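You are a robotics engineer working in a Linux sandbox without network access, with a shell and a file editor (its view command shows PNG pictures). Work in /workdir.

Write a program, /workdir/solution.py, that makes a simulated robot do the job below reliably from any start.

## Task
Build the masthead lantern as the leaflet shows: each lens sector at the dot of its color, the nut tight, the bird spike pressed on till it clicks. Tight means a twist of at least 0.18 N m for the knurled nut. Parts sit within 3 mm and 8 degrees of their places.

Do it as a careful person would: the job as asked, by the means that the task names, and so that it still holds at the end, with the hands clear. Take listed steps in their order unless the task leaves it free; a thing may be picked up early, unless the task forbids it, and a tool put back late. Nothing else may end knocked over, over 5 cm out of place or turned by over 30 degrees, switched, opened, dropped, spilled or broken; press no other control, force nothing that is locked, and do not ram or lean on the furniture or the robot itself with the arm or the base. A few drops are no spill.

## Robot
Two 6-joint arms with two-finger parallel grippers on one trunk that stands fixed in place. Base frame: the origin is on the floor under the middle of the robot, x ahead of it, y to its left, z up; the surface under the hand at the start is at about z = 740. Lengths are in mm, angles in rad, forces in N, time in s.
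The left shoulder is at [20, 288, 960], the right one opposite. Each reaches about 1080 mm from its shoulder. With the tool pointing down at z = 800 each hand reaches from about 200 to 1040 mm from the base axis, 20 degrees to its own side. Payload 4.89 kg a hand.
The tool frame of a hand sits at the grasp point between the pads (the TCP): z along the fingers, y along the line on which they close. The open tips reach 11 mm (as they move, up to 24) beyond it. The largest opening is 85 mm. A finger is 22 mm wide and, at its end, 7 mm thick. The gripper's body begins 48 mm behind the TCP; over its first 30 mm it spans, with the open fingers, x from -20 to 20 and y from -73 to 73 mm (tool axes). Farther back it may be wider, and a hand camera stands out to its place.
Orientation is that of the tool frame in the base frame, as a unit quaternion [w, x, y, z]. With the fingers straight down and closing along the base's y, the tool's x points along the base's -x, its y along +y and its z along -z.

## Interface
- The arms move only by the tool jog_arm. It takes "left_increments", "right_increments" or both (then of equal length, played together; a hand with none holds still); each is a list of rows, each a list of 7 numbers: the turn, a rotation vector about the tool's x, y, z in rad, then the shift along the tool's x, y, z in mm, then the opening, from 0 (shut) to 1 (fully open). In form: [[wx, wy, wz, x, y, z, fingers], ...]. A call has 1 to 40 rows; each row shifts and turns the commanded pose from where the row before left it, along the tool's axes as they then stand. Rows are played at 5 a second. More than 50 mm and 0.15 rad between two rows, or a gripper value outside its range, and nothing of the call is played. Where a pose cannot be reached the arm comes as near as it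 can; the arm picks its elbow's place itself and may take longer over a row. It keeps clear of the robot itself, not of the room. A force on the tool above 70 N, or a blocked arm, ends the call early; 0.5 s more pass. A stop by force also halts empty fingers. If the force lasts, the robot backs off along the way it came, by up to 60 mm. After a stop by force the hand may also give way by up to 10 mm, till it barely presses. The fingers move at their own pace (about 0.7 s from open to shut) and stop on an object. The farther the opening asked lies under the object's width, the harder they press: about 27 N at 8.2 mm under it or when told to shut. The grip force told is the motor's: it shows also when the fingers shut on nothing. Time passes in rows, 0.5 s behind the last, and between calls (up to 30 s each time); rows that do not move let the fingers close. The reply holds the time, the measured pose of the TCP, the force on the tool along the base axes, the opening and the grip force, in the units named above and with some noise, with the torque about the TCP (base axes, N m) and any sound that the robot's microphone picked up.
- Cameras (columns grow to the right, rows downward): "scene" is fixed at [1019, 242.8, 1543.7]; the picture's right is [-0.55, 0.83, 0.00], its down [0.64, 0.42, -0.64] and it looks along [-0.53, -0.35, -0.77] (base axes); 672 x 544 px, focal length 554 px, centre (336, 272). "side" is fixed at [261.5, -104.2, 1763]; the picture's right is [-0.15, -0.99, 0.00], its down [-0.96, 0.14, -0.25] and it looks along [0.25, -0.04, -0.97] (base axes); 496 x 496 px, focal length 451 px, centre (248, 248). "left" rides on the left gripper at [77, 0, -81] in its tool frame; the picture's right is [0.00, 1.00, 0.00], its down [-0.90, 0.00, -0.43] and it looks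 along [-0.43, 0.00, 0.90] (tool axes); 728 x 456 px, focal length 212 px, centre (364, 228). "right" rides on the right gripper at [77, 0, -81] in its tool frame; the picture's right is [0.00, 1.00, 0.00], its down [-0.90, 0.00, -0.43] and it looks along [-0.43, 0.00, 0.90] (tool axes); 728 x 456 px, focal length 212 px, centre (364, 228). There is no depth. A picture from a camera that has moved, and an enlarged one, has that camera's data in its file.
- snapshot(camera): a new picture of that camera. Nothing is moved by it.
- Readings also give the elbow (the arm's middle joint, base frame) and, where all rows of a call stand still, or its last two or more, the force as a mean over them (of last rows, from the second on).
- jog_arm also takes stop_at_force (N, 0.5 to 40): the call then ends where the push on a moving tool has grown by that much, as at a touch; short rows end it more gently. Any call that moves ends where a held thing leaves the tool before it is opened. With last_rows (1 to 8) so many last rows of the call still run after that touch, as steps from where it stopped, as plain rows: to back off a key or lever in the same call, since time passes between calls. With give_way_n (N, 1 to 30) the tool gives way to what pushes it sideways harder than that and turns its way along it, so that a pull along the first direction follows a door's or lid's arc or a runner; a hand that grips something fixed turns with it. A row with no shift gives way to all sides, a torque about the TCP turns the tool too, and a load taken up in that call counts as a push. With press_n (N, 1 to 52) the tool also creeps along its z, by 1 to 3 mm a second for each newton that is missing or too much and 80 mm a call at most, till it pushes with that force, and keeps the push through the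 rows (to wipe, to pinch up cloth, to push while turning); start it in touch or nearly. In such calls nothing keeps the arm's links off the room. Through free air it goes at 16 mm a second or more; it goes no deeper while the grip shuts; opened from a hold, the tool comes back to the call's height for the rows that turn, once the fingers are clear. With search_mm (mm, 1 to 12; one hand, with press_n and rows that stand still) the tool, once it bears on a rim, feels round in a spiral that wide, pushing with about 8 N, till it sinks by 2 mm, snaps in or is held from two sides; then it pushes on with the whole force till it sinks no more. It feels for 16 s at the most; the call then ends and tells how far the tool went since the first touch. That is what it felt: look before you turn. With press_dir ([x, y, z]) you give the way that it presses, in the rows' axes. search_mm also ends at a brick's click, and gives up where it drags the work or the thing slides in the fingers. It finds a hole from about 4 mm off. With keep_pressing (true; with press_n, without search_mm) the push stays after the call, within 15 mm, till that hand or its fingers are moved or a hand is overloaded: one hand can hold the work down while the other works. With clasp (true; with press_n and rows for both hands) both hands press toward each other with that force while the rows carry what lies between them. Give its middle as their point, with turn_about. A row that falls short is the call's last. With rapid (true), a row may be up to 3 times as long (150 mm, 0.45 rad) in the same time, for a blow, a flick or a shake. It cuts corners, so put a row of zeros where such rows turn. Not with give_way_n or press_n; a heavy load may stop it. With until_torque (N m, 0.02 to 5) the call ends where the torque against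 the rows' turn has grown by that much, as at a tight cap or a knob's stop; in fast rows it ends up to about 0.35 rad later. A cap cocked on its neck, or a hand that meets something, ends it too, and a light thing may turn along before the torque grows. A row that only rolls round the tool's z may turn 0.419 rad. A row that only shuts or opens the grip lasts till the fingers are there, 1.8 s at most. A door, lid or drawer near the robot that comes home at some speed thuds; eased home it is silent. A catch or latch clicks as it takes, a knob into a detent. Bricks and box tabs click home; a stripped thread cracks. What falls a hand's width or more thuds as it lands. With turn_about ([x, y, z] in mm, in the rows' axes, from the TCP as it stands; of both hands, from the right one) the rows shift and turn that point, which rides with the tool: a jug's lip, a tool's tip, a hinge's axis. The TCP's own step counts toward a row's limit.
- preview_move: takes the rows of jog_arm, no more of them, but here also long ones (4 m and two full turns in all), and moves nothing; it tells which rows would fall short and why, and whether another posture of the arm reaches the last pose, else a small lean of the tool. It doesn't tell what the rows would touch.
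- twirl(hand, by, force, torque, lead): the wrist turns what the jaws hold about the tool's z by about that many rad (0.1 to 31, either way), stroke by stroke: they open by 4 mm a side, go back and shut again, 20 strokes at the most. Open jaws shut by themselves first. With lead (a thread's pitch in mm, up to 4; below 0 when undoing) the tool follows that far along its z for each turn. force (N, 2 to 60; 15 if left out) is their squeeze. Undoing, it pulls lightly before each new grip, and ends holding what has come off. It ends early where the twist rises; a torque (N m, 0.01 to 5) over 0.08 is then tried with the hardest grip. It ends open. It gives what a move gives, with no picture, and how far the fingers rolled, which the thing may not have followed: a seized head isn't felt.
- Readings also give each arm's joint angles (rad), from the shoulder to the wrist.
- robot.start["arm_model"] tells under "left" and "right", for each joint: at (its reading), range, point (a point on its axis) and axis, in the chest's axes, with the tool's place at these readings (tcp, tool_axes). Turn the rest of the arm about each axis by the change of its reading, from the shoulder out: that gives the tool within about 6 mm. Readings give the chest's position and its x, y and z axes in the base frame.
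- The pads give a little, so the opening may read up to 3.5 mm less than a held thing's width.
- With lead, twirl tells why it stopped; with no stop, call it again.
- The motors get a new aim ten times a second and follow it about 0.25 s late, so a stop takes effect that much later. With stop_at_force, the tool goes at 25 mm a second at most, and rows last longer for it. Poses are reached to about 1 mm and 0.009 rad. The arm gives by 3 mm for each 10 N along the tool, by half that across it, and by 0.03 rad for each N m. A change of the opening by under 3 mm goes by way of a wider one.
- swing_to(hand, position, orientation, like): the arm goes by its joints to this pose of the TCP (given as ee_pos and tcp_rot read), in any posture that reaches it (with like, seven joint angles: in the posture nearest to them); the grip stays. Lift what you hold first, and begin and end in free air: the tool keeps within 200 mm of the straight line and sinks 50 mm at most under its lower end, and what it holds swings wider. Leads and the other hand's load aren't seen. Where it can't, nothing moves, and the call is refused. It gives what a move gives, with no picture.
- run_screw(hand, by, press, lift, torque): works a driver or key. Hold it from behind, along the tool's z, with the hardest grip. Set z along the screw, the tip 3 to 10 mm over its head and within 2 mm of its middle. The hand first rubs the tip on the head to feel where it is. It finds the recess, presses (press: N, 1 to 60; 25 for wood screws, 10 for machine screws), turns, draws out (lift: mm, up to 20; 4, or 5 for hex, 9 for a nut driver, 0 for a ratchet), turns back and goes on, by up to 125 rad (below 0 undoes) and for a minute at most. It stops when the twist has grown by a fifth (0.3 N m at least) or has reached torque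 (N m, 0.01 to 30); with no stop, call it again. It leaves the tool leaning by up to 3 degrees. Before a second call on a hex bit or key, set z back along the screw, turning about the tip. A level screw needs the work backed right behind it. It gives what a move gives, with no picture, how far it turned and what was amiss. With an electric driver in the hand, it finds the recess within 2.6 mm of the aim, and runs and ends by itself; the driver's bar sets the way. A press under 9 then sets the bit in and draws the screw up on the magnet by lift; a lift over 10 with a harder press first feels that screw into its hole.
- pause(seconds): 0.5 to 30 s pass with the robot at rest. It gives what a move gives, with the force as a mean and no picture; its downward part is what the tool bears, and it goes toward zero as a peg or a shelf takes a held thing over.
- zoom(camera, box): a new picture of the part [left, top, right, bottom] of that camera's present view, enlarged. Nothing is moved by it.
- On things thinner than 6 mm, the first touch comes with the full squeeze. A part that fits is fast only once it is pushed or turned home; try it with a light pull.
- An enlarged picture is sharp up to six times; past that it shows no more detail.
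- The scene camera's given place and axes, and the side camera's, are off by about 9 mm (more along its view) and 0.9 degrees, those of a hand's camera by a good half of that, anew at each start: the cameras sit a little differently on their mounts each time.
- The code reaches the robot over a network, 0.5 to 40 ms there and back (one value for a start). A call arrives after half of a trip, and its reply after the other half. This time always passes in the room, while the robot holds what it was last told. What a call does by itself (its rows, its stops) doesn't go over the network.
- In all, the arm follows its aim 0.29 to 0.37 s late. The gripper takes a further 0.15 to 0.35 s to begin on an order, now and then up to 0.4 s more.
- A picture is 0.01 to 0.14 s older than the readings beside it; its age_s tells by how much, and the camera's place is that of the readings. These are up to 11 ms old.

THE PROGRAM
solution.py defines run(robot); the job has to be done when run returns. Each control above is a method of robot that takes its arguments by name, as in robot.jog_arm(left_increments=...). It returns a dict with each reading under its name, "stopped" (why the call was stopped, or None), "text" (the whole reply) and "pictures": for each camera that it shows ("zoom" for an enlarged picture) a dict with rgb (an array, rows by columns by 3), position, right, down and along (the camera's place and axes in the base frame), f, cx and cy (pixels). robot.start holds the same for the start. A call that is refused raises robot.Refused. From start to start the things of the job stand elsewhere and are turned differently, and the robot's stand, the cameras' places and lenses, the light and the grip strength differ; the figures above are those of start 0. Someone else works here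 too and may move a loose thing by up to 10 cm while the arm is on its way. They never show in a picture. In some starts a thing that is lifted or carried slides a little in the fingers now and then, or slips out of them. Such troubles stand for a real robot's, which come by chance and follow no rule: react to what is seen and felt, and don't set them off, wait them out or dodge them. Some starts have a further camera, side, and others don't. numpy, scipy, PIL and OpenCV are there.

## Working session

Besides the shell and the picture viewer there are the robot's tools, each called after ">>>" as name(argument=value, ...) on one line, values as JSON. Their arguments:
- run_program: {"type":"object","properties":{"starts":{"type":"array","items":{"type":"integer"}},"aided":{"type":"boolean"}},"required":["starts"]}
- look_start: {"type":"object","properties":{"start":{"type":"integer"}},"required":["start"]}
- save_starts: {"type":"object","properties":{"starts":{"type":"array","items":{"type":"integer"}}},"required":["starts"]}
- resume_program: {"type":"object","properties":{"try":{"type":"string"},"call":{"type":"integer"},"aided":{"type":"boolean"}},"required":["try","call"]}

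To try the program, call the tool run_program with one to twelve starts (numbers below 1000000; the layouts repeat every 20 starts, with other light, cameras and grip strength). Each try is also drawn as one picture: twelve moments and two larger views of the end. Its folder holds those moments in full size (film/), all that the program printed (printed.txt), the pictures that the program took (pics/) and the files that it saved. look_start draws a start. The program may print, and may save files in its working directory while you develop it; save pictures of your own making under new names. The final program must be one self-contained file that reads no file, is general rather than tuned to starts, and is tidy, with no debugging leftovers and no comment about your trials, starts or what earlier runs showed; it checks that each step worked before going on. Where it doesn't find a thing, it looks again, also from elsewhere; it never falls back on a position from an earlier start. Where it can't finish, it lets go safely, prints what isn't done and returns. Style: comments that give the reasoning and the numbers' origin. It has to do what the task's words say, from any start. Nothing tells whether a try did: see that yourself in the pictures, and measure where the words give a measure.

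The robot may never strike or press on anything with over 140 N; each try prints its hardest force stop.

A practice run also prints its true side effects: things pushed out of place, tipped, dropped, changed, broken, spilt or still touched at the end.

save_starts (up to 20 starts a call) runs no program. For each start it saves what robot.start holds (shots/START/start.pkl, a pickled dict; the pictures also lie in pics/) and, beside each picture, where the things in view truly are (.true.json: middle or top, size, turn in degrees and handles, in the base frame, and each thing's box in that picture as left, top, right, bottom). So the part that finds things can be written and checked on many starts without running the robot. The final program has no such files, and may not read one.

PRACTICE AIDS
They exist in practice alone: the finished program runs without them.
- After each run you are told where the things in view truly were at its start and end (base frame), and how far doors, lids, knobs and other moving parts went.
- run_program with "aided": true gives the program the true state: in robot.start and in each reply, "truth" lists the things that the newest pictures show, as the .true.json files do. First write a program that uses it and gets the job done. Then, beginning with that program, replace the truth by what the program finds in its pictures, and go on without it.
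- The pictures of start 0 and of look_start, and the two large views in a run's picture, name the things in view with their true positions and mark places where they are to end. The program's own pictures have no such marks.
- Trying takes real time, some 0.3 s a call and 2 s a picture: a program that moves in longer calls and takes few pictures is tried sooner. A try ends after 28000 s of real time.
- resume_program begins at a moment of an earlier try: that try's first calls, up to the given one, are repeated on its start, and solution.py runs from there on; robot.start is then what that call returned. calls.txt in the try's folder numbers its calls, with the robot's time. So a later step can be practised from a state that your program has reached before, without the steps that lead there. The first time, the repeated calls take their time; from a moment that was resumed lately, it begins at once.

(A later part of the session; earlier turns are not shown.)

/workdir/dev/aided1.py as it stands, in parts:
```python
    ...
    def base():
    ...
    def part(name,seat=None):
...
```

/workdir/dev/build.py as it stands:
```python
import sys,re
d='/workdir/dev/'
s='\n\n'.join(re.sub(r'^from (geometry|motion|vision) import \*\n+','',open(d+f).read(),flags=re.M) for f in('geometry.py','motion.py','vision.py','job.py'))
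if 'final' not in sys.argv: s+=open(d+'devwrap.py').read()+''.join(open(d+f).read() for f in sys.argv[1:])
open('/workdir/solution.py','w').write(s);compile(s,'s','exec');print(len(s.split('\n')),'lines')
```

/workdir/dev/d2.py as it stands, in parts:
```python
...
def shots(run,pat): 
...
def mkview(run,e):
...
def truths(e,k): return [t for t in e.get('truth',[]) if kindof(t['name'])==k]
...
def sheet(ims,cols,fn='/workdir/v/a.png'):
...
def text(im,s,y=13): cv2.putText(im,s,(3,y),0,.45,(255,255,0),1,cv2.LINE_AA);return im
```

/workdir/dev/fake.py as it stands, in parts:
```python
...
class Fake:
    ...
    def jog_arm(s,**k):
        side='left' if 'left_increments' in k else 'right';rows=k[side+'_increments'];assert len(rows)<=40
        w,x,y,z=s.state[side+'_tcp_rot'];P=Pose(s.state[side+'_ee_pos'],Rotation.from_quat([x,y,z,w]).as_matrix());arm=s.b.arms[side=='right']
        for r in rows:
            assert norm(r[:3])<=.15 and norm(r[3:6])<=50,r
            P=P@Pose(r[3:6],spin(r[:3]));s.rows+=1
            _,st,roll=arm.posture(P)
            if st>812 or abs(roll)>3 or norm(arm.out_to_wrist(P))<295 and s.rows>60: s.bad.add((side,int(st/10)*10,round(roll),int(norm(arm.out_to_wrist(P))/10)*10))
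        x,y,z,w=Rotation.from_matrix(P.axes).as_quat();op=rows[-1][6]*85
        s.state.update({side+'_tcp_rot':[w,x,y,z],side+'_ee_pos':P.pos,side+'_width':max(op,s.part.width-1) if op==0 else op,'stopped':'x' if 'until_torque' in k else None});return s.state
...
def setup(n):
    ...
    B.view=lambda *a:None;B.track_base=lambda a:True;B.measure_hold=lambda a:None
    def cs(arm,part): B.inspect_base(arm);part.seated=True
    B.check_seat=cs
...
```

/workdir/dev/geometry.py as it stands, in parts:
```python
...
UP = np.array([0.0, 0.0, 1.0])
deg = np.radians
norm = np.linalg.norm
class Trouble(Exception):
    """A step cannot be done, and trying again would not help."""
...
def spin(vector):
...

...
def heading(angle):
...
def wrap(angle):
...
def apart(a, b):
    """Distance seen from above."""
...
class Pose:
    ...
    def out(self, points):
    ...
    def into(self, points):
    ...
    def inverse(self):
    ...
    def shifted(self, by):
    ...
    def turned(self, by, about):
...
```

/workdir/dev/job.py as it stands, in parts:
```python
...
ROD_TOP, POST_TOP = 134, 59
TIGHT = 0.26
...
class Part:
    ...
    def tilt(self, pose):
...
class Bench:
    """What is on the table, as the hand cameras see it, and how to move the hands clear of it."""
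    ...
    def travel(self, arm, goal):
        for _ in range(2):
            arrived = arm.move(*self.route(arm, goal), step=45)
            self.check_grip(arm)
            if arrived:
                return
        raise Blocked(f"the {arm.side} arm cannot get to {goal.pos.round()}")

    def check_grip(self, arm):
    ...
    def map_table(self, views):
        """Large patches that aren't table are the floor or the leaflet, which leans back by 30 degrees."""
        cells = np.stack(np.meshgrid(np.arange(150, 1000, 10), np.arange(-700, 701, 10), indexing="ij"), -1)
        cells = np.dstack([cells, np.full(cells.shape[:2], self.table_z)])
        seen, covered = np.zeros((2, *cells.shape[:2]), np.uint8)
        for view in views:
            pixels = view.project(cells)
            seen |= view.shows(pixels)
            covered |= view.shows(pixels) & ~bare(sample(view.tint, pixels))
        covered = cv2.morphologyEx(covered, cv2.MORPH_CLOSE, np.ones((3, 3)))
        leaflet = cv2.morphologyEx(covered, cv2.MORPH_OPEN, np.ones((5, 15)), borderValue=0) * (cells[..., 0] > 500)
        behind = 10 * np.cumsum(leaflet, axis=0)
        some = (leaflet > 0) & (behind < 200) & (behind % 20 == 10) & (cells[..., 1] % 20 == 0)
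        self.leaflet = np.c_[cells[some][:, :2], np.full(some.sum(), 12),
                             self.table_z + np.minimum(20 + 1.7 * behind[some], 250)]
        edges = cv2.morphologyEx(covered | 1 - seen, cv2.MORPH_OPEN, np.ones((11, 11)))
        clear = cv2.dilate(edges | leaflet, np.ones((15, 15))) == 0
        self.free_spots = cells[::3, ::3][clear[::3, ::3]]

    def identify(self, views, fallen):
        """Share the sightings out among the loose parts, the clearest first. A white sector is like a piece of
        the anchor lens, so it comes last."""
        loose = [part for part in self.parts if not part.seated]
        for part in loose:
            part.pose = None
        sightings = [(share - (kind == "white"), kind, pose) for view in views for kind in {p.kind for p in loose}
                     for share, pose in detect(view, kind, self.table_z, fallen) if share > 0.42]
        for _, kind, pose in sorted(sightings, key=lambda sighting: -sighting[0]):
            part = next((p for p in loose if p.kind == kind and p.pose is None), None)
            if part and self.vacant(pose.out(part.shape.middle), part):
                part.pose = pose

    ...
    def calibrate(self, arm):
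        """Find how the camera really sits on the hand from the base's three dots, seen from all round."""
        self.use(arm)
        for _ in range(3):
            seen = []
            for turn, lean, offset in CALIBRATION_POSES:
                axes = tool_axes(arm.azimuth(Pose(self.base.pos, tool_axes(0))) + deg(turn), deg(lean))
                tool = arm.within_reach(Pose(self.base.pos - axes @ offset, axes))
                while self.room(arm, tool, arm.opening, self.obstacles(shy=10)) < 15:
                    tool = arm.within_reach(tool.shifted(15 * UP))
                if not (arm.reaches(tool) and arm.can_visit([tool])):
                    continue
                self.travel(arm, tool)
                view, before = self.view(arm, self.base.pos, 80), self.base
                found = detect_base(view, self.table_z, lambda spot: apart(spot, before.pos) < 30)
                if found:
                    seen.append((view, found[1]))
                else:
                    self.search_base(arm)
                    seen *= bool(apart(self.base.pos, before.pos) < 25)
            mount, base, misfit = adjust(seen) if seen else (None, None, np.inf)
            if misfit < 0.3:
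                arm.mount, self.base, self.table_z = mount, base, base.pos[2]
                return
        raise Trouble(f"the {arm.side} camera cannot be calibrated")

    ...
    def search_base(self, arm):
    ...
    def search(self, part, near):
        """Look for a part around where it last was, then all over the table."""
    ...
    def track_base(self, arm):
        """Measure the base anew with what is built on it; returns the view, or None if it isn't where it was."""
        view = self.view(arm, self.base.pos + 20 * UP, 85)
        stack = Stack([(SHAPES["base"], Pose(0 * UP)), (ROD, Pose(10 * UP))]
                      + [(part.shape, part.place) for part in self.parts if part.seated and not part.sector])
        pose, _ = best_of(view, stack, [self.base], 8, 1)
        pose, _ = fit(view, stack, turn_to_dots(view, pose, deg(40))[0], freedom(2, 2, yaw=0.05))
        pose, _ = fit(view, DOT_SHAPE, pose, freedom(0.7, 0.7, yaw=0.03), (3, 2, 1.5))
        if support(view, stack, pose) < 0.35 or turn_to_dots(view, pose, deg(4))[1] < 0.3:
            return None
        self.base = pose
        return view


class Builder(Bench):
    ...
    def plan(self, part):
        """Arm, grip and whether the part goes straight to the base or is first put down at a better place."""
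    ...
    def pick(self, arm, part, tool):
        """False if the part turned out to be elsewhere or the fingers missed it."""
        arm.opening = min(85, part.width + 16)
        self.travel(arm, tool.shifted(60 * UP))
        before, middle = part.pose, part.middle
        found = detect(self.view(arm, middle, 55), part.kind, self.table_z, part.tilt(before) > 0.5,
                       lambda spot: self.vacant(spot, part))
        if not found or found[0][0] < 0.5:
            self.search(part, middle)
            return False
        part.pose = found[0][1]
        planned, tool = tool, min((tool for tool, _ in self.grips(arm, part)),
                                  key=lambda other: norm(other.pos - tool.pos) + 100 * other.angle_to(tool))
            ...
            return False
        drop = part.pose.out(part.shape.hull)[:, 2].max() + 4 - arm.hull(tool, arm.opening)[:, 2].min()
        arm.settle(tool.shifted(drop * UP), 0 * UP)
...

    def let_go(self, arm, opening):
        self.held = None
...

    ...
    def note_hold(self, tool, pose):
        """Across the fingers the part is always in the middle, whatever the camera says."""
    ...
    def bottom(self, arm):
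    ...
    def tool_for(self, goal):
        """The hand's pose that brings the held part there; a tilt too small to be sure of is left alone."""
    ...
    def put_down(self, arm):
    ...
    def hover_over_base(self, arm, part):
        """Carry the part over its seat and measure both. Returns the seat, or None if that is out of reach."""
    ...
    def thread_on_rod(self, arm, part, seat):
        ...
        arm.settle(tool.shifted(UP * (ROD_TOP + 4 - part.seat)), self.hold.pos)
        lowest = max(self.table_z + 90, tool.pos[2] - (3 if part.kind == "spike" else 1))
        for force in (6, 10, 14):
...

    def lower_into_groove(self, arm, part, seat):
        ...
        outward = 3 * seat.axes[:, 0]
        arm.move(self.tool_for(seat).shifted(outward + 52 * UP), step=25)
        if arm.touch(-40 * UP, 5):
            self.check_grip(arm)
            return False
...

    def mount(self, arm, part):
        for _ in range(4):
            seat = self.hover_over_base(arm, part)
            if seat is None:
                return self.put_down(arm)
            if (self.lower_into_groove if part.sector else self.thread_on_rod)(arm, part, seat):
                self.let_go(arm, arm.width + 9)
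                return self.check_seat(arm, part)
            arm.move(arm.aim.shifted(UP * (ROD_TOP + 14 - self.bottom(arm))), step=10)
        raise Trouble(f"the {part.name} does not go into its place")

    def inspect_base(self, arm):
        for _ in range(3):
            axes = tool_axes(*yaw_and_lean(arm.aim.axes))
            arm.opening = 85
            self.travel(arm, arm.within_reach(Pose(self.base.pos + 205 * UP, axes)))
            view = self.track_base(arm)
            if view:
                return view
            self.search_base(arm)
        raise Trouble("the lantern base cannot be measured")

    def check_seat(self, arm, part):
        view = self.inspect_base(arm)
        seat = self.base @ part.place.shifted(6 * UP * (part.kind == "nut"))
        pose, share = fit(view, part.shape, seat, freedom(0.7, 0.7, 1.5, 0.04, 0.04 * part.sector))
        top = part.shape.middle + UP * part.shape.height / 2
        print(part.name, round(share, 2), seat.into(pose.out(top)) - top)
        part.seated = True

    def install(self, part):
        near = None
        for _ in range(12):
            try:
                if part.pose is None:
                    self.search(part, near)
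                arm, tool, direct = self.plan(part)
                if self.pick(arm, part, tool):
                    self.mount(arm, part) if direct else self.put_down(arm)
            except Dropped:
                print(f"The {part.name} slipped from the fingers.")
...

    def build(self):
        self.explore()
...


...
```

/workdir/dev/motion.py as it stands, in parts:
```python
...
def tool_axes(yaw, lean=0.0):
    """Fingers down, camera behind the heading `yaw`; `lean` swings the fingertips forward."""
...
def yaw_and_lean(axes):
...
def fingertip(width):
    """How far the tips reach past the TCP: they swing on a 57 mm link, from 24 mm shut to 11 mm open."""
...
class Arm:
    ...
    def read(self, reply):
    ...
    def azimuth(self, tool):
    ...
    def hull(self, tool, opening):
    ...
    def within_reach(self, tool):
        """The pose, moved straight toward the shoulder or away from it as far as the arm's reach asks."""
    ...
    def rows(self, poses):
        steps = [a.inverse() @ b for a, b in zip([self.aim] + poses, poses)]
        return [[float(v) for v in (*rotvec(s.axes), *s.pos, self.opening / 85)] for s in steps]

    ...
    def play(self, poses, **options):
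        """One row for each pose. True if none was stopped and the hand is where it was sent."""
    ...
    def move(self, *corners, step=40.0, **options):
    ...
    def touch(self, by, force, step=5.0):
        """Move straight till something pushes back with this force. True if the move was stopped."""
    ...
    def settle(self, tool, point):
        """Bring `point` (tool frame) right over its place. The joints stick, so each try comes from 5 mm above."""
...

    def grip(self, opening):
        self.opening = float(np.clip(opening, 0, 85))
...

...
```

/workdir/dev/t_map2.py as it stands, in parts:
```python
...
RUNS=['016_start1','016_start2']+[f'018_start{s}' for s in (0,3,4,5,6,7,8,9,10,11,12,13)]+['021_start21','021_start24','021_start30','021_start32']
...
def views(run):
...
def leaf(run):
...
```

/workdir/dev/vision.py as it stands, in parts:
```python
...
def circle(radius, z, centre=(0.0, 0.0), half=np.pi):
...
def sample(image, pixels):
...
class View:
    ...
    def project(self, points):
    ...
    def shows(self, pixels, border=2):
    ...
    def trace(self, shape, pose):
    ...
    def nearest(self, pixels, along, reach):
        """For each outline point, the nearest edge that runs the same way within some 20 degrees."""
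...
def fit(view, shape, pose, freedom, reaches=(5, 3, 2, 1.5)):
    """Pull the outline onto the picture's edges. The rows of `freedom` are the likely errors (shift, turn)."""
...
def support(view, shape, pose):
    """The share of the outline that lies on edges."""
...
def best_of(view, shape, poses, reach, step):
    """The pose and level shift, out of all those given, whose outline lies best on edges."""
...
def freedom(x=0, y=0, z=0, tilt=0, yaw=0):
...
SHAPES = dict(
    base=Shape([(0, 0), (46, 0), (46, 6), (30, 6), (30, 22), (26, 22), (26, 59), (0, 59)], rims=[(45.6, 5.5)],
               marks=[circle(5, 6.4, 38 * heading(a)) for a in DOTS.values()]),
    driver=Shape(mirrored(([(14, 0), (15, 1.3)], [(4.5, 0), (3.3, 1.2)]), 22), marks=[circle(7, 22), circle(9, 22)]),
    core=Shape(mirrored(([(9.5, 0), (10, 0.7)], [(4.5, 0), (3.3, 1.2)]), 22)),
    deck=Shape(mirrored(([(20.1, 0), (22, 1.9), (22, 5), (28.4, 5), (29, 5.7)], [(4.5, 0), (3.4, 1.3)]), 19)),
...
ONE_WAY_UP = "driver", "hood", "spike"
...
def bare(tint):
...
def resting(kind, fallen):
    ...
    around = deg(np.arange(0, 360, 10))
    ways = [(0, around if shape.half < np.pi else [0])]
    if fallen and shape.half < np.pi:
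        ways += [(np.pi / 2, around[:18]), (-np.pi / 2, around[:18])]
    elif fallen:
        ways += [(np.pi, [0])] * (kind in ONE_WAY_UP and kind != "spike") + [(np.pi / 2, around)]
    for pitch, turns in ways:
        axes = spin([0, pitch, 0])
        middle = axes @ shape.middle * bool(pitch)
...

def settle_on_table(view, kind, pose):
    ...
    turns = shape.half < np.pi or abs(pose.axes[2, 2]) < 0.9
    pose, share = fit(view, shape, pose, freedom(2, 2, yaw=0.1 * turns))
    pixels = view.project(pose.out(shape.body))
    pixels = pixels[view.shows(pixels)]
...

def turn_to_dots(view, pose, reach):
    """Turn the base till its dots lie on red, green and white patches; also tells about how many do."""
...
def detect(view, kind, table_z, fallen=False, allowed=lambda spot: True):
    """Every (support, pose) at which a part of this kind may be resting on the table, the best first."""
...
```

View /workdir/v/a.png

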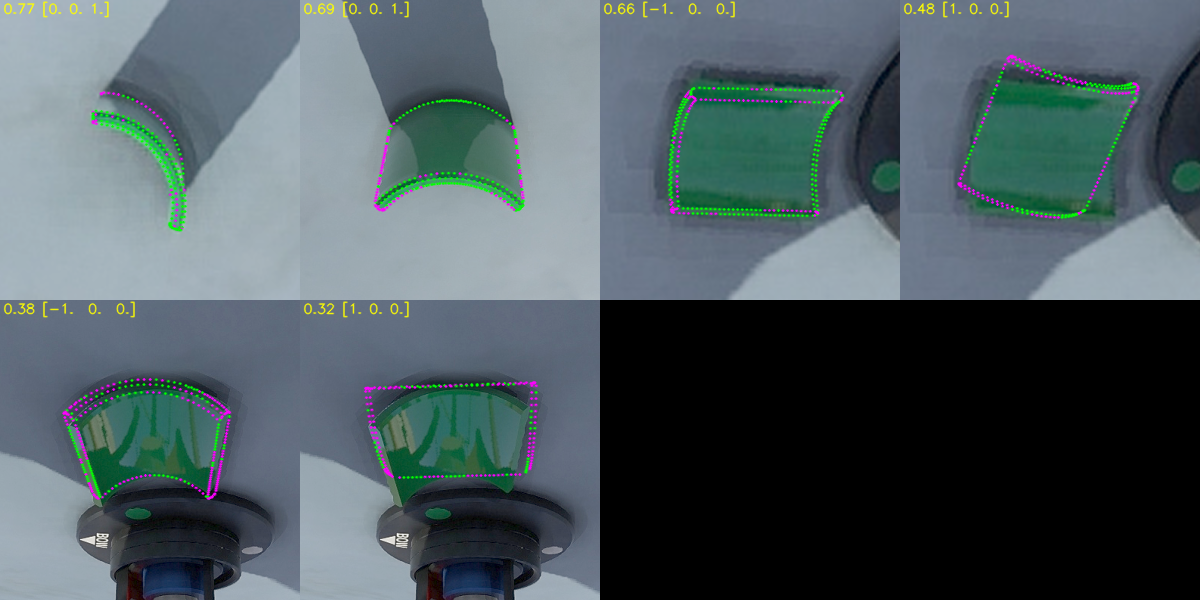

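```bash
cd /workdir/dev; python - <<'E'
import re
s=open('job.py').read()
def rep(a,b,cnt=1):
    global s
    assert s.count(a)>=1,a
    s=s.replace(a,b)
def between(a,b,new):
    global s
    i=s.index(a);j=s.index(b,i);s=s[:i]+new+s[j:]
between("        seen, covered = np.zeros((2,","    def identify(",'''        covered = np.ones(cells.shape[:2], np.uint8)
        for view in views:
            pixels = view.project(cells)
            covered &= ~(view.shows(pixels) & bare(sample(view.tint, pixels)))
        covered = cv2.morphologyEx(cv2.medianBlur(covered, 3), cv2.MORPH_OPEN, np.ones((3, 3)))
        _, labels, stats, _ = cv2.connectedComponentsWithStats(covered)
        covered &= stats[labels, cv2.CC_STAT_AREA] > 200
        ahead = covered * (cells[..., 0] > 500) * (np.abs(cells[..., 1]) < 550)
        behind = 10 * np.cumsum(ahead, axis=0)
        rim = ahead > cv2.erode(ahead, np.ones((3, 3)))
        some = (ahead > 0) & (behind < 200) & (rim | (behind % 20 == 10) & (cells[..., 1] % 20 == 0))
        self.leaflet = np.c_[cells[some][:, :2], np.where(rim, 8, 12)[some],
                             self.table_z + np.minimum(10 + 1.7 * behind[some], 265)]
        self.free_spots = cells[::3, ::3][cv2.dilate(covered, np.ones((15, 15)))[::3, ::3] == 0]

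''')
rep("if misfit < 0.3:","if misfit < 0.4:")
rep('''        if support(view, stack, pose) < 0.35 or turn_to_dots(view, pose, deg(4))[1] < 0.3:
            return None''','''        share = max(support(view, shape, pose) for shape in (stack, SHAPES["base"]))
        if share < 0.35 or turn_to_dots(view, pose, deg(4))[1] < 0.3:
            return None''')
between("        drop = part.pose.out(","    def let_go(",'''        return self.take(arm, part, tool)

    def take(self, arm, part, tool):
        """Come down around the part and shut the fingers. False if they bumped into something or missed it."""
        drop = part.pose.out(part.shape.hull)[:, 2].max() + 4 - arm.hull(tool, arm.opening)[:, 2].min()
        arm.settle(tool.shifted(drop * UP), 0 * UP)
        if not arm.touch(-drop * UP, 6):
            if abs(arm.tool.pos[2] - tool.pos[2]) > 0.6:
                arm.move(arm.aim.shifted(0.8 * UP * (tool.pos[2] - arm.tool.pos[2])))
            arm.grip(0)
            if abs(arm.width - part.width + 1) < 4:
                self.held = part
                self.note_hold(arm.tool, part.pose)
                return True
        self.let_go(arm, part.width + 16)
        return False

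''')
rep('''        arm.move(self.tool_for(seat).shifted(outward + 52 * UP), step=25)
        if arm.touch''','''        arm.move(self.tool_for(seat).shifted(outward + 52 * UP), step=25)
        self.check_grip(arm)
        if arm.touch''')
rep('''        lowest = max(self.table_z + 90,''','''        self.check_grip(arm)
        lowest = max(self.table_z + 90,''')
between("    def mount(self","    def build(self",'''    def mount(self, arm, part):
        for _ in range(5):
            seat = self.hover_over_base(arm, part)
            if seat is None:
                return self.put_down(arm)
            if (self.lower_into_groove if part.sector else self.thread_on_rod)(arm, part, seat):
                self.let_go(arm, arm.width + 9)
                self.check_seat(arm, part)
                if part.seated or not self.take_back(arm, part):
                    return
            arm.move(arm.aim.shifted(UP * (ROD_TOP + 14 - self.bottom(arm))), step=10)
            self.check_grip(arm)
        raise Trouble(f"the {part.name} does not go into its place")

    def inspect_base(self, arm, turn=0.0):
        for _ in range(3):
            yaw, lean = yaw_and_lean(arm.aim.axes)
            if turn:
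                yaw, lean = arm.azimuth(Pose(self.base.pos, tool_axes(0))) + turn, 0
            arm.opening = 85
            self.travel(arm, arm.within_reach(Pose(self.base.pos + 205 * UP, tool_axes(yaw, lean))))
            view = self.track_base(arm)
            if view:
                return view
            self.search_base(arm)
        raise Trouble("the lantern base cannot be measured")

    def find_on_base(self, view, part):
        """The part's pose at its seat or near it, or None: a sector may have tipped outward, the others may hang
        on the rod."""
        seat, shape = self.base @ part.place, part.shape
        if part.sector:
            poses = [seat.turned(lean * seat.axes[:, 1], seat.out(25 * heading(0))) for lean in deg(np.arange(0, 33, 2))]
        else:
            poses = [seat.shifted(z * UP) for z in range(ROD_TOP - part.seat)]
        pose, _ = best_of(view, shape, poses, 0, 1)
        pose, _ = fit(view, shape, pose, freedom(0.7, 0.7, 0.7, 0.04 if part.sector else 0.02, 0.04 * part.sector))
        points, pixels, along = view.trace(shape, pose)
        upper = pose.into(points)[:, 2] > 40 * part.sector - 1
        return pose if view.nearest(pixels[upper], along[upper], 1.5)[0].mean() > 0.42 else None

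    def out_of_seat(self, part):
        """How far the part's worst corner is from where it belongs."""
        seat = self.base @ part.place
        return norm(part.pose.out(part.shape.hull) - seat.out(part.shape.hull), axis=1).max()

    def check_seat(self, arm, part):
        """Look whether the part sits right, from other sides too if it can't be made out."""
        for turn in (0, 0, 1.2, -1.2):
            part.pose = self.find_on_base(self.inspect_base(arm, turn), part)
            off = np.inf if part.pose is None else self.out_of_seat(part)
            print(part.name, "off", round(off, 1))
            part.seated = off < (9 if part.kind == "nut" else 3.5)
            if part.seated or part.pose and not part.sector:
                return
            if part.sector and part.pose:
                self.tuck(arm, part)

    def tuck(self, arm, part):
        """Push a sector that has tipped outward back upright with the side of the shut fingers."""
        seat = self.base @ part.place
        outward, ahead = seat.axes[:, 0], arm.azimuth(Pose(seat.pos, tool_axes(0)))
        yaw = min(seat.yaw, seat.yaw + np.pi, key=lambda yaw: abs(wrap(yaw - ahead)))
        tool = Pose(self.base.pos + 63 * outward + UP * (53 + fingertip(0)), tool_axes(yaw))
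        arm.opening = 0
        self.travel(arm, tool.shifted(20 * UP))
        if not arm.touch(-20 * UP, 5):
            arm.touch(-25 * outward, 4, 2)
            arm.move(tool, step=10)

    def take_back(self, arm, part):
        """Grip a part that sits badly on the base again."""
        part.pose = part.pose if part.pose and not part.sector else self.base @ part.place
        tool = part.pose @ self.hold.inverse()
        arm.opening = part.width + 10
        self.travel(arm, tool.shifted(UP * (ROD_TOP + 14 - part.seat)))
        taken = self.take(arm, part, tool)
        part.pose = part.pose if taken else None
        return taken

    def install(self, part):
        near = None
        for _ in range(12):
            try:
                if part.pose is None:
                    self.search(part, near)
                arm, tool, direct = self.plan(part)
                if self.pick(arm, part, tool):
                    self.mount(arm, part) if direct else self.put_down(arm)
                    near = self.base.pos
            except Dropped:
                print(f"The {part.name} slipped from the fingers.")
                arm, part.pose = self.busy_arm, None
                near = arm.tool.pos
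                self.let_go(arm, part.width + 16)
                if apart(near, self.base.pos) < 50:
                    self.check_seat(arm, part)
            if part.seated:
                return
        raise Trouble(f"the {part.name} could not be put in place")

    def around_nut(self, arm, nut, roll):
        """Bring the open fingers down around the nut, their tips 4 mm over the hood."""
        self.inspect_base(arm)
        ahead = arm.azimuth(Pose(self.base.pos, tool_axes(0)))
        tool = Pose(self.base.pos + UP * (nut.seat + 4 + fingertip(nut.width)), tool_axes(ahead + roll))
        arm.opening = nut.width + 12
        self.travel(arm, tool.shifted(20 * UP))
        arm.settle(tool.shifted(16 * UP), 0 * UP)
        arm.touch(-16 * UP, 5)
        return tool

    def tighten(self, nut):
        """Turn the nut in strokes while pressing down on it, so that the table's friction holds the loose base."""
        arm = self.busy_arm
        begin = self.around_nut(arm, nut, 2.2)
        for _ in range(14):
            arm.grip(0)
            arm.roll(-4.4, 0.2, press_n=10, until_torque=0.1)
            print("stroke", arm.stopped, round(wrap(begin.yaw - arm.tool.yaw - 2) + 2, 2), arm.twist, arm.tool.pos - begin.pos, arm.width)
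            if arm.stopped:
                break
            arm.grip(nut.width + 12)
            arm.roll(4.4, 0.4)
            arm.move(begin)
        self.let_go(arm, nut.width + 12)
        for press in (15, 25):
            begin = self.around_nut(arm, nut, 0.5)
            arm.grip(0)
            arm.roll(0, 1, press_n=press, keep_pressing=True)
            print("pressed", arm.twist, arm.tool.pos - begin.pos)
            arm.roll(-1.0, 0.03, press_n=press, until_torque=TIGHT)
            print("proof", arm.stopped, round(wrap(begin.yaw - arm.tool.yaw), 2), arm.twist, arm.tool.pos - begin.pos, arm.width)
            self.let_go(arm, nut.width + 12)
        self.check_seat(arm, nut)

''')
open('job.py','w').write(s)
s=open('motion.py').read()
rep('''    def grip(self, opening):''','''    def roll(self, angle, step, **options):
        """Turn the hand about the upright by this angle, at most `step` a row."""
        begin = self.aim
        turns = np.linspace(0, angle, 2 + int(abs(angle) / step))[1:]
        self.play([begin.turned(turn * UP, begin.pos) for turn in [*turns, angle, angle]], **options)
        if options:
            self.aim = self.tool

    def grip(self, opening):''')
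rep("return [[float(v) for v in","return [[round(float(v), 6) for v in")
open('motion.py','w').write(s)
s=open('vision.py').read()
rep('''    ways = [(0, around if shape.half < np.pi else [0])]
    if fallen and shape.half < np.pi:
        ways += [(np.pi / 2, around[:18]), (-np.pi / 2, around[:18])]
    elif fallen:
        ways += [(np.pi, [0])] * (kind in ONE_WAY_UP and kind != "spike") + [(np.pi / 2, around)]
    for pitch, turns in ways:
        axes = spin([0, pitch, 0])''','''    ways = [(0, 0, around if shape.half < np.pi else [0])]
    if fallen and shape.half < np.pi:
        ways += [(-np.pi / 2, 0, around[:18])] + [(np.pi / 2, roll, around[:18]) for roll in (0, -0.2, 0.2)]
    elif fallen:
        ways += [(np.pi, 0, [0])] * (kind in ONE_WAY_UP and kind != "spike") + [(np.pi / 2, 0, around)]
    for pitch, roll, turns in ways:
        axes = spin([0, pitch, 0]) @ spin(UP * roll)''')
rep('''    pose, share = fit(view, shape, pose, freedom(2, 2, yaw=0.1 * turns))
''','''    free = freedom(2, 2, yaw=0.1 * turns)
    if shape.half < np.pi and pose.axes[2, 0] < -0.5:
        free[3] = 0.1 * np.r_[pose.axes @ np.cross(UP, shape.middle), pose.axes[:, 2]]
    pose, share = fit(view, shape, pose, free)
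''')
open('vision.py','w').write(s)
E
cat > t_map3.py <<'E'
from t_map2 import *
def one(run):
    B=Bench.__new__(Bench);B.table_z=740.;B.map_table(views(run));im=np.zeros((215,350,3),'u1')
    for x,y,z in B.free_spots: im[int((x-150)/4),int((y+700)/4)]=255
    for x,y,r,t in B.leaflet: cv2.circle(im,(int((y+700)/4),int((x-150)/4)),int(r/4),(int(min(255,t-740+40)),80,0),-1)
    L=leaf(run)
    if L:
        nn=heading(deg(L['yaw']+90));e=np.cross(UP,nn);pts=[np.array(L['centre'])+a*96.5*nn+b*210*e for a,b in((-1,-1),(-1,1),(1,1),(1,-1))]
        cv2.polylines(im,[np.array([[(p[1]+700)/4,(p[0]-150)/4] for p in pts]).round().astype('i4')],True,(255,255,255),1)
    return text(im,run+' %d'%len(B.leaflet))
if __name__=='__main__':
    with Pool(2) as p: sheet(p.map(one,RUNS[::2]+RUNS[-3::2]+['018_start13']),3)
E
python t_map3.py; python - <<'E'
import sys;sys.path.insert(0,'/workdir/dev')
from d2 import *
run='021_start30'
for e in shots(run,'^green:.*(search|pick)')[3:11]:
    v=mkview(run,e);t=truths(e,'green')[0]
    print(e['tag'][6:18],t['foot_top_z'],[(round(s,2),p.axes[2].round(1),p.out(SHAPES['green'].middle).round()) for s,p in detect(v,'green',740,True)[:2]])
E
```

```text
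search/wide_ [737.0, 755.0] [(np.float64(0.66), array([-1. , -0.3,  0. ]), array([625., 223., 747.])), (np.float64(0.66), array([-1. ,  0.2, -0. ]), array([623., 224., 747.]))]
pick [737.0, 755.0] [(np.float64(0.41), array([-1., -0.,  0.]), array([629., 222., 746.])), (np.float64(0.4), array([-1. , -0.2,  0. ]), array([627., 221., 747.]))]
pick/search/ [737.0, 755.0] [(np.float64(0.75), array([-1. ,  0.1,  0. ]), array([628., 224., 746.])), (np.float64(0.74), array([-1. ,  0.1, -0. ]), array([628., 224., 746.]))]
pick [737.0, 755.0] [(np.float64(0.42), array([-1. , -0.2,  0. ]), array([627., 223., 747.])), (np.float64(0.39), array([-1., -0., -0.]), array([629., 223., 746.]))]
pick/search/ [737.0, 755.0] [(np.float64(0.78), array([-1. ,  0.2,  0. ]), array([628., 224., 746.])), (np.float64(0.77), array([-1. ,  0.1, -0. ]), array([628., 224., 746.]))]
pick [737.0, 755.0] [(np.float64(0.51), array([-1. , -0.1,  0. ]), array([629., 222., 746.])), (np.float64(0.49), array([-1. ,  0.1,  0. ]), array([626., 222., 746.]))]
pick/search/ [737.0, 755.0] [(np.float64(0.79), array([-1. ,  0.1, -0. ]), array([629., 224., 746.])), (np.float64(0.79), array([-1. ,  0.2,  0. ]), array([628., 224., 746.]))]
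pick [737.0, 755.0] [(np.float64(0.44), array([-1. , -0.2, -0. ]), array([627., 222., 747.])), (np.float64(0.44), array([-1., -0.,  0.]), array([630., 223., 746.]))]
```

View /workdir/v/a.png

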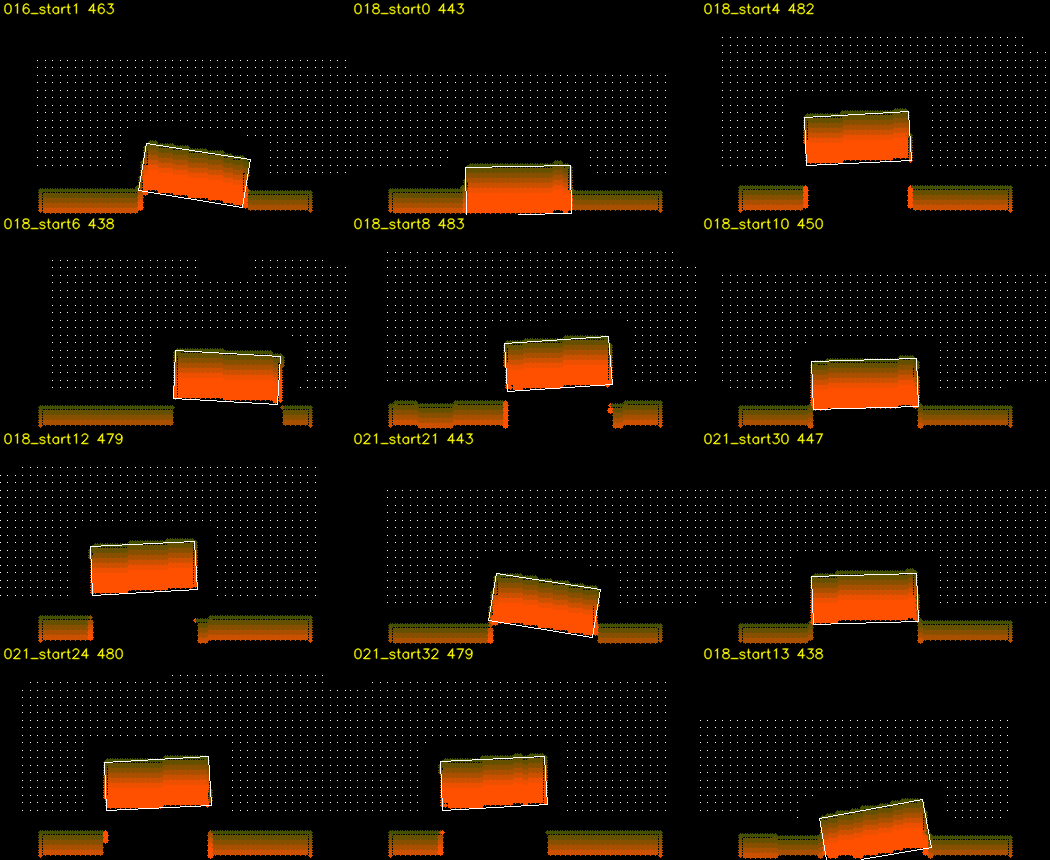

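```bash
cd /workdir/dev; python - <<'E'
s=open('job.py').read()
s=s.replace('''        self.travel(arm, tool.shifted(60 * UP))
        before, middle = part.pose, part.middle
''','''        before, middle = part.pose, part.middle
        upright = Pose(middle + 90 * UP, tool_axes(yaw_and_lean(tool.axes)[0]))
        self.travel(arm, tool.shifted(60 * UP) if part.tilt(before) < 0.5 else arm.within_reach(upright))
''')
s=s.replace('''            return False
        return self.take(arm, part, tool)''','''            return False
        if part.tilt(before) > 0.5:
            self.travel(arm, tool.shifted(60 * UP))
        return self.take(arm, part, tool)''')
open('job.py','w').write(s)
s=open('fake.py').read()
s=s.replace("assert norm(r[:3])<=.15 and norm(r[3:6])<=50,r","assert (norm(r[:3])<=.15 or norm(r[:2])+norm(r[3:6])==0 and abs(r[2])<=.419) and norm(r[3:6])<=50,r")
s=s.replace("B.inspect_base(arm);part.seated=True","B.inspect_base(arm);part.sector and B.tuck(arm,part);part.seated=True")
open('fake.py','w').write(s)
E
python fake.py; python build.py
```

```text
0 [ 440. -131.] r r r r r r r r r r r rows 1172 3s 
1 [554. 111.] r r r r r r r r l l l rows 1154 10s 
2 [ 455. -189.] r r r r r r r l l l r rows 1222 9s 
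3 [571. 155.] r r r l(green) l l l l l l l rows 1232 10s 
4 [348.  14.] r r r r r r r r r r r rows 1160 10s 
5 [508. -64.] r r r r r r r r r r r rows 1177 10s 
6 [285. 187.] r r r r r r r r r r r rows 1179 5s 
7 [ 484. -179.] r r r r r r r r r r r rows 1121 8s 
8 [508.  44.] r r r r(green) r r r r l l l rows 1223 13s 
9 [538. -13.] r r r r r r r r r r r rows 1144 11s 
10 [625. 303.] l l l l r* l l l l l l l rows 1338 11s 
11 [526. -40.] r r r r r r r r r r r rows 1164 12s 
12 [303. -25.] r r r r l l l l r(hood) r r rows 1351 11s 
13 [645. -71.] r r r r r r r r r r r rows 1185 13s 
14 [418. 109.] r r r r l l l l l l l rows 1171 9s 
15 [581.  29.] r r r r r r r r r r r rows 1159 15s 
16 [495. 263.] l r r r l l l l l l l rows 1275 14s 
17 [544. 173.] r r r r r l l l l l l rows 1223 15s 
18 [515. 174.] r r r r r r r r r r r rows 1218 14s 
19 [669. -20.] r r r r r* r r r r r r r rows 1268 3s 
1330 lines
```

>>> run_program(starts=[32,21,35,39], aided=true)

```text
start 32: the program ran to its end; ended at 634 s after 335 calls; force stops 0; side effects: none; picture: runs/022_start32/film.png
truly, at the start (base frame, mm): lantern base middle [303.0, -25.0, 807.0], turned -84.0 degrees; red lens sector middle [389.0, 46.0, 762.0], turned -160.0 degrees; green lens sector middle [377.0, -77.0, 762.0], turned -5.0 degrees; white lens sector middle [334.0, -226.0, 762.0], turned -171.0 degrees; driver module middle [487.0, -250.0, 751.0], turned 25.0 degrees; lamp core middle [236.0, 123.0, 751.0], turned -145.0 degrees; lamp core middle [483.0, 24.0, 751.0], turned -97.0 degrees; middle deck middle [431.0, 219.0, 749.0], turned -142.0 degrees; anchor light lens middle [297.0, -340.0, 756.0], turned -136.0 degrees; lantern hood middle [613.0, 136.0, 747.0], turned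 -3.0 degrees; knurled nut middle [391.0, -152.0, 746.0], turned 160.0 degrees; bird spike middle [560.0, -191.0, 766.0], turned -1.0 degrees; leaflet middle [701.0, -127.0, 873.0], turned -87.0 degrees
truly, at the end (base frame, mm): lantern base middle [304.0, -25.0, 807.0], turned -85.0 degrees; red lens sector middle [295.0, -43.0, 778.0], turned -119.0 degrees; green lens sector middle [292.0, -9.0, 778.0], turned 129.0 degrees; white lens sector middle [322.0, -23.0, 778.0], turned 6.0 degrees; driver module middle [304.0, -25.0, 761.0], turned 58.0 degrees; lamp core middle [304.0, -25.0, 825.0], turned -158.0 degrees; lamp core middle [304.0, -25.0, 783.0], turned -77.0 degrees; middle deck middle [304.0, -25.0, 804.0], turned -178.0 degrees; anchor light lens middle [304.0, -26.0, 825.0], turned -119.0 degrees; lantern hood middle [613.0, 136.0, 747.0], turned -3.0 degrees; knurled nut middle [391.0, -152.0, 746.0], turned 160.0 degrees; bird spike middle [560.0, -191.0, 766.0], turned -1.0 degrees; leaflet middle [701.0, -127.0, 873.0], turned -87.0 degrees
EXC Trouble('the hood lies where no hand can take it')
t 634 cpu 108 pics 80

start 21: the program ran to its end; ended at 626 s after 335 calls; force stops 0; side effects: none; picture: runs/022_start21/film.png
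truly, at the start (base frame, mm): lantern base middle [554.0, 111.0, 807.0], turned -66.0 degrees; red lens sector middle [466.0, 214.0, 762.0], turned 172.0 degrees; green lens sector middle [394.0, -62.0, 762.0], turned 71.0 degrees; white lens sector middle [515.0, -84.0, 762.0], turned 61.0 degrees; driver module middle [422.0, 21.0, 751.0], turned 57.0 degrees; lamp core middle [525.0, -7.0, 751.0], turned -78.0 degrees; lamp core middle [363.0, -273.0, 751.0], turned -32.0 degrees; middle deck middle [454.0, 302.0, 749.0], turned 57.0 degrees; anchor light lens middle [552.0, -173.0, 756.0], turned 105.0 degrees; lantern hood middle [642.0, 333.0, 747.0], turned 97.0 degrees; knurled nut middle [680.0, -35.0, 746.0], turned -27.0 degrees; bird spike middle [679.0, 41.0, 766.0], turned -65.0 degrees; leaflet middle [849.0, 76.0, 873.0], turned -99.0 degrees
truly, at the end (base frame, mm): lantern base middle [550.0, 117.0, 807.0], turned -65.0 degrees; red lens sector middle [547.0, 97.0, 778.0], turned -99.0 degrees; green lens sector middle [533.0, 127.0, 778.0], turned 148.0 degrees; white lens sector middle [566.0, 125.0, 778.0], turned 26.0 degrees; driver module middle [550.0, 117.0, 761.0], turned 50.0 degrees; lamp core middle [550.0, 117.0, 783.0], turned -74.0 degrees; lamp core middle [550.0, 117.0, 825.0], turned 5.0 degrees; middle deck middle [550.0, 117.0, 804.0], turned 44.0 degrees; anchor light lens middle [550.0, 117.0, 825.0], turned 129.0 degrees; lantern hood middle [550.0, 117.0, 844.0], turned 74.0 degrees; knurled nut middle [680.0, -35.0, 746.0], turned -27.0 degrees; bird spike middle [679.0, 41.0, 766.0], turned -65.0 degrees
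EXC Trouble('the hood is nowhere to be seen')
t 626 cpu 142 pics 102

start 35: the program ran to its end; ended at 522 s after 267 calls; force stops 0; side effects: none; picture: runs/022_start35/film.png
truly, at the start (base frame, mm): lantern base middle [581.0, 29.0, 807.0], turned 73.0 degrees; red lens sector middle [292.0, 249.0, 762.0], turned 31.0 degrees; green lens sector middle [426.0, 75.0, 762.0], turned 36.0 degrees; white lens sector middle [298.0, -175.0, 762.0], turned 120.0 degrees; driver module middle [486.0, 122.0, 751.0], turned 103.0 degrees; lamp core middle [374.0, 50.0, 751.0], turned -94.0 degrees; lamp core middle [506.0, 224.0, 751.0], turned -146.0 degrees; middle deck middle [304.0, 395.0, 749.0], turned 170.0 degrees; anchor light lens middle [455.0, -258.0, 756.0], turned -76.0 degrees; lantern hood middle [339.0, 174.0, 747.0], turned 100.0 degrees; knurled nut middle [470.0, -137.0, 746.0], turned -77.0 degrees; bird spike middle [383.0, -112.0, 766.0], turned -164.0 degrees; leaflet middle [777.0, 112.0, 873.0], turned -98.0 degrees
truly, at the end (base frame, mm): lantern base middle [581.0, 28.0, 807.0], turned 72.0 degrees; red lens sector middle [596.0, 40.0, 778.0], turned 38.0 degrees; green lens sector middle [591.0, 170.0, 746.0], turned -20.0 degrees; white lens sector middle [298.0, -175.0, 762.0], turned 120.0 degrees; driver module middle [580.0, 28.0, 761.0], turned 116.0 degrees; lamp core middle [581.0, 28.0, 783.0], turned -105.0 degrees; lamp core middle [506.0, 224.0, 751.0], turned -146.0 degrees; middle deck middle [304.0, 395.0, 749.0], turned 170.0 degrees; anchor light lens middle [455.0, -258.0, 756.0], turned -76.0 degrees; lantern hood middle [339.0, 174.0, 747.0], turned 100.0 degrees; knurled nut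 middle [470.0, -137.0, 746.0], turned -77.0 degrees; bird spike middle [383.0, -112.0, 766.0], turned -164.0 degrees; leaflet middle [777.0, 112.0, 873.0], turned -98.0 degrees
EXC Trouble('the green sector could not be put in place')
t 522 cpu 126 pics 74

start 39: the program ran to its end; ended at 807 s after 424 calls; force stops 0; side effects: none; picture: runs/022_start39/film.png
truly, at the start (base frame, mm): lantern base middle [669.0, -20.0, 807.0], turned 124.0 degrees; red lens sector middle [454.0, 101.0, 762.0], turned 106.0 degrees; green lens sector middle [453.0, -207.0, 762.0], turned 88.0 degrees; white lens sector middle [542.0, -384.0, 762.0], turned -19.0 degrees; driver module middle [512.0, 272.0, 751.0], turned 100.0 degrees; lamp core middle [567.0, 58.0, 751.0], turned 150.0 degrees; lamp core middle [543.0, -26.0, 751.0], turned 79.0 degrees; middle deck middle [462.0, -74.0, 749.0], turned -128.0 degrees; anchor light lens middle [555.0, -256.0, 756.0], turned -27.0 degrees; lantern hood middle [541.0, 147.0, 747.0], turned -134.0 degrees; knurled nut middle [582.0, -145.0, 746.0], turned -153.0 degrees; bird spike middle [640.0, -136.0, 766.0], turned -76.0 degrees; leaflet middle [900.0, 40.0, 873.0], turned -86.0 degrees
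truly, at the end (base frame, mm): lantern base middle [669.0, -19.0, 807.0], turned 124.0 degrees; red lens sector middle [670.0, 1.0, 778.0], turned 88.0 degrees; green lens sector middle [688.0, -27.0, 778.0], turned -24.0 degrees; white lens sector middle [653.0, -28.0, 778.0], turned -148.0 degrees; driver module middle [669.0, -19.0, 761.0], turned 67.0 degrees; lamp core middle [669.0, -19.0, 825.0], turned 134.0 degrees; lamp core middle [669.0, -19.0, 783.0], turned 82.0 degrees; middle deck middle [669.0, -19.0, 804.0], turned -136.0 degrees; anchor light lens middle [669.0, -19.0, 825.0], turned 152.0 degrees; lantern hood middle [669.0, -19.0, 844.0], turned 115.0 degrees; knurled nut middle [669.0, -19.0, 857.0], turned -137.0 degrees; bird spike middle [669.0, -19.0, 891.0], turned -69.0 degrees
t 807 cpu 111 pics 93
```

```bash
cd /workdir/dev; python lg.py 022_start39 0 2000 '^N.*( off [0-9i]|stroke|proof|pressed|slipped|nut|spike)' | grep -v measure_hold | cut -c1-150; echo; python lg.py 022_start21 450 2000 '^N' | cut -c1-130 | head -24
```

```text
167.0 :identif #detect nut 0.76 [ 581.8 -144.8 740.1] y0.0 zz1.00
167.0 :identif #detect spike 0.51 [ 640.1 -135.4 740.1] y0.0 zz1.00
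167.0 :identif #detect spike 0.64 [ 640.3 -135.7 740.1] y0.0 zz1.00
167.0 :identif #detect nut 0.58 [ 582. -144.5 740.1] y0.0 zz1.00
167.0 :identif #detect spike 0.37 [ 641.3 -135.6 740.1] y0.0 zz1.00
167.0 :identif #detect spike 0.33 [567.7 57.8 740.1] y0.0 zz1.00
167.0 : #identify driver [513. 272. 751.]; core [543. -26. 751.]; red [454. 100. 762.]; green [ 453. -207. 762.]; white [ 542. -385. 762.]; deck [462.
222.2 driver:check_s driver module off 1.5
254.7 core:check_s lower lamp core off 2.4
296.9 red:check_s red sector off 1.2
334.3 green:check_s green sector off 0.8
406.3 white:check_s white sector off 15.0
420.1 white:check_s white sector off 10.1
434.5 white:check_s white sector off 1.3
466.3 deck:check_s middle deck off 0.4
497.3 core:check_s upper lamp core off 0.4
530.4 anchor:check_s anchor light lens off 1.2
569.2 hood:check_s hood off 2.1
569.2 nut: #plan right [ 582. -145. 766.] [15. 0.] True
574.8 nut:pick #detect nut 0.78 [ 582.3 -144.7 740.1] y0.0 zz1.00
587.5 nut:hover_o #track_base True [669. -19.2 740.1] y34.6 zz1.00
594.7 nut: #thread_on_rod True 116.7
599.8 nut:check_s/inspect #track_base True [668.8 -19.5 740.1] y34.7 zz1.00
599.8 nut:check_s knurled nut off 7.3
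621.1 :tighten stroke None 4.4 0.01 [ 0.03 -0.06 -0.33] 25.0
635.5 :tighten stroke None 4.4 0.0 [ 0.23 0.34 -0.83] 26.1
649.7 :tighten stroke None 4.4 0.01 [ 0.33 0.14 -1.33] 25.0
663.9 :tighten stroke None 4.41 0.04 [ 0.63 -0.06 -1.33] 25.6
678.1 :tighten stroke None 4.4 0.03 [ 0.43 -0.66 -2.13] 26.1
692.4 :tighten stroke None 4.41 0.03 [ 0.33 -0.16 -3.13] 25.2
705.9 :tighten stroke row 21 : the torque grew by the amount asked
727.7 :tighten pressed -0.05 [ 0.5 0.58 -1.83]
735.6 :tighten proof None 1.0 0.06 [ 1.6 -0.02 -3.63] 25.3
753.1 :tighten pressed 0.05 [-0.03 -0.15 -4.13]
758.2 :tighten proof row 17 : the torque grew by the amount asked
763.2 :tighten/check_s knurled nut off 1.4
763.2 spike: #plan right [ 640. -136. 767.] [14. 0.] True
769.6 spike:pick #detect spike 0.76 [ 640.6 -135.7 740.1] y0.0 zz1.00
785.3 spike:hover_o #track_base True [669.1 -18.5 740.1] y34.3 zz1.00
794.3 spike: #thread_on_rod True 124.3
799.8 spike:check_s/inspect #track_base True [668.9 -18.5 740.1] y34.2 zz1.00
799.8 spike:check_s bird spike off 0.6

452.5 hood:hover_o #track_base True [554. 110.1 739.9] y-156.2 zz1.00
452.5 hood:hover_o #measure_hold [ 0.47 0.01 22.79] off 0.00 [553.8 110.2 887. ] y-23.3 zz1.00
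462.0 hood: #thread_on_rod True 97.0
467.3 hood:check_s/inspect #track_base True [549.5 112.1 739.9] y-149.8 zz1.00
467.3 hood:check_s hood off 8.8
553.0 hood:search/identif #detect hood 0.32 [500.8 96.2 768.9] y52.2 zz0.00
553.0 hood:search/identif #detect nut 0.92 [679.7 -35.4 739.9] y0.0 zz1.00; 0.46 [678.3 -38.3 752.9] y99.9 zz0.00
553.0 hood:search/identif #detect spike 0.70 [679. 40.4 739.9] y0.0 zz1.00; 0.47 [673.3 47.3 748.9] y-50.8 zz0.00
553.0 hood:search/identif #detect spike 0.61 [678.7 40.1 739.9] y0.0 zz1.00; 0.43 [746.7 79.9 739.9] y0.0 zz1.00
553.0 hood:search/identif #detect nut 0.75 [679.5 -36.2 739.9] y0.0 zz1.00; 0.40 [680.6 -32. 752.9] y-113.6 zz0.00
553.0 hood:search/identif #detect spike 0.51 [678.5 40. 739.9] y0.0 zz1.00; 0.37 [673.6 34.5 748.9] y51.6 zz0.00
553.0 hood:search/identif #detect nut 0.57 [679.7 -35.6 739.9] y0.0 zz1.00
553.0 hood:search #identify hood None; nut [680. -35. 745.]; spike [679. 40. 766.]
626.2 hood:search/identif #detect hood 0.32 [601.7 179. 739.9] y0.0 zz1.00; 0.32 [588.4 172.1 739.9] y0.0 zz1.00
626.2 hood:search/identif #detect nut 0.76 [679.7 -35.6 739.9] y0.0 zz1.00
626.2 hood:search/identif #detect spike 0.62 [678.5 40.2 739.9] y0.0 zz1.00
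626.2 hood:search/identif #detect hood 0.31 [528.3 124.7 739.9] y0.0 zz1.00
626.2 hood:search/identif #detect nut 0.79 [679.4 -35.4 739.9] y0.0 zz1.00; 0.37 [685.3 -41.6 752.9] y129.2 zz0.00
626.2 hood:search/identif #detect spike 0.70 [678.6 40.7 739.9] y0.0 zz1.00; 0.33 [673.6 46. 748.9] y-32.2 zz0.00
626.2 hood:search/identif #detect spike 0.31 [794. 292.7 739.9] y0.0 zz1.00
626.2 hood:search/identif #detect hood 0.34 [537.1 133.5 739.9] y0.0 zz1.00; 0.32 [563.8 116.7 768.9] y39.0 zz0.00
626.2 hood:search #identify hood None; nut [679. -35. 745.]; spike [679. 41. 766.]
626.2 : EXC Traceback (most recent call last):
 File "solution.py",line 1325,in run
```

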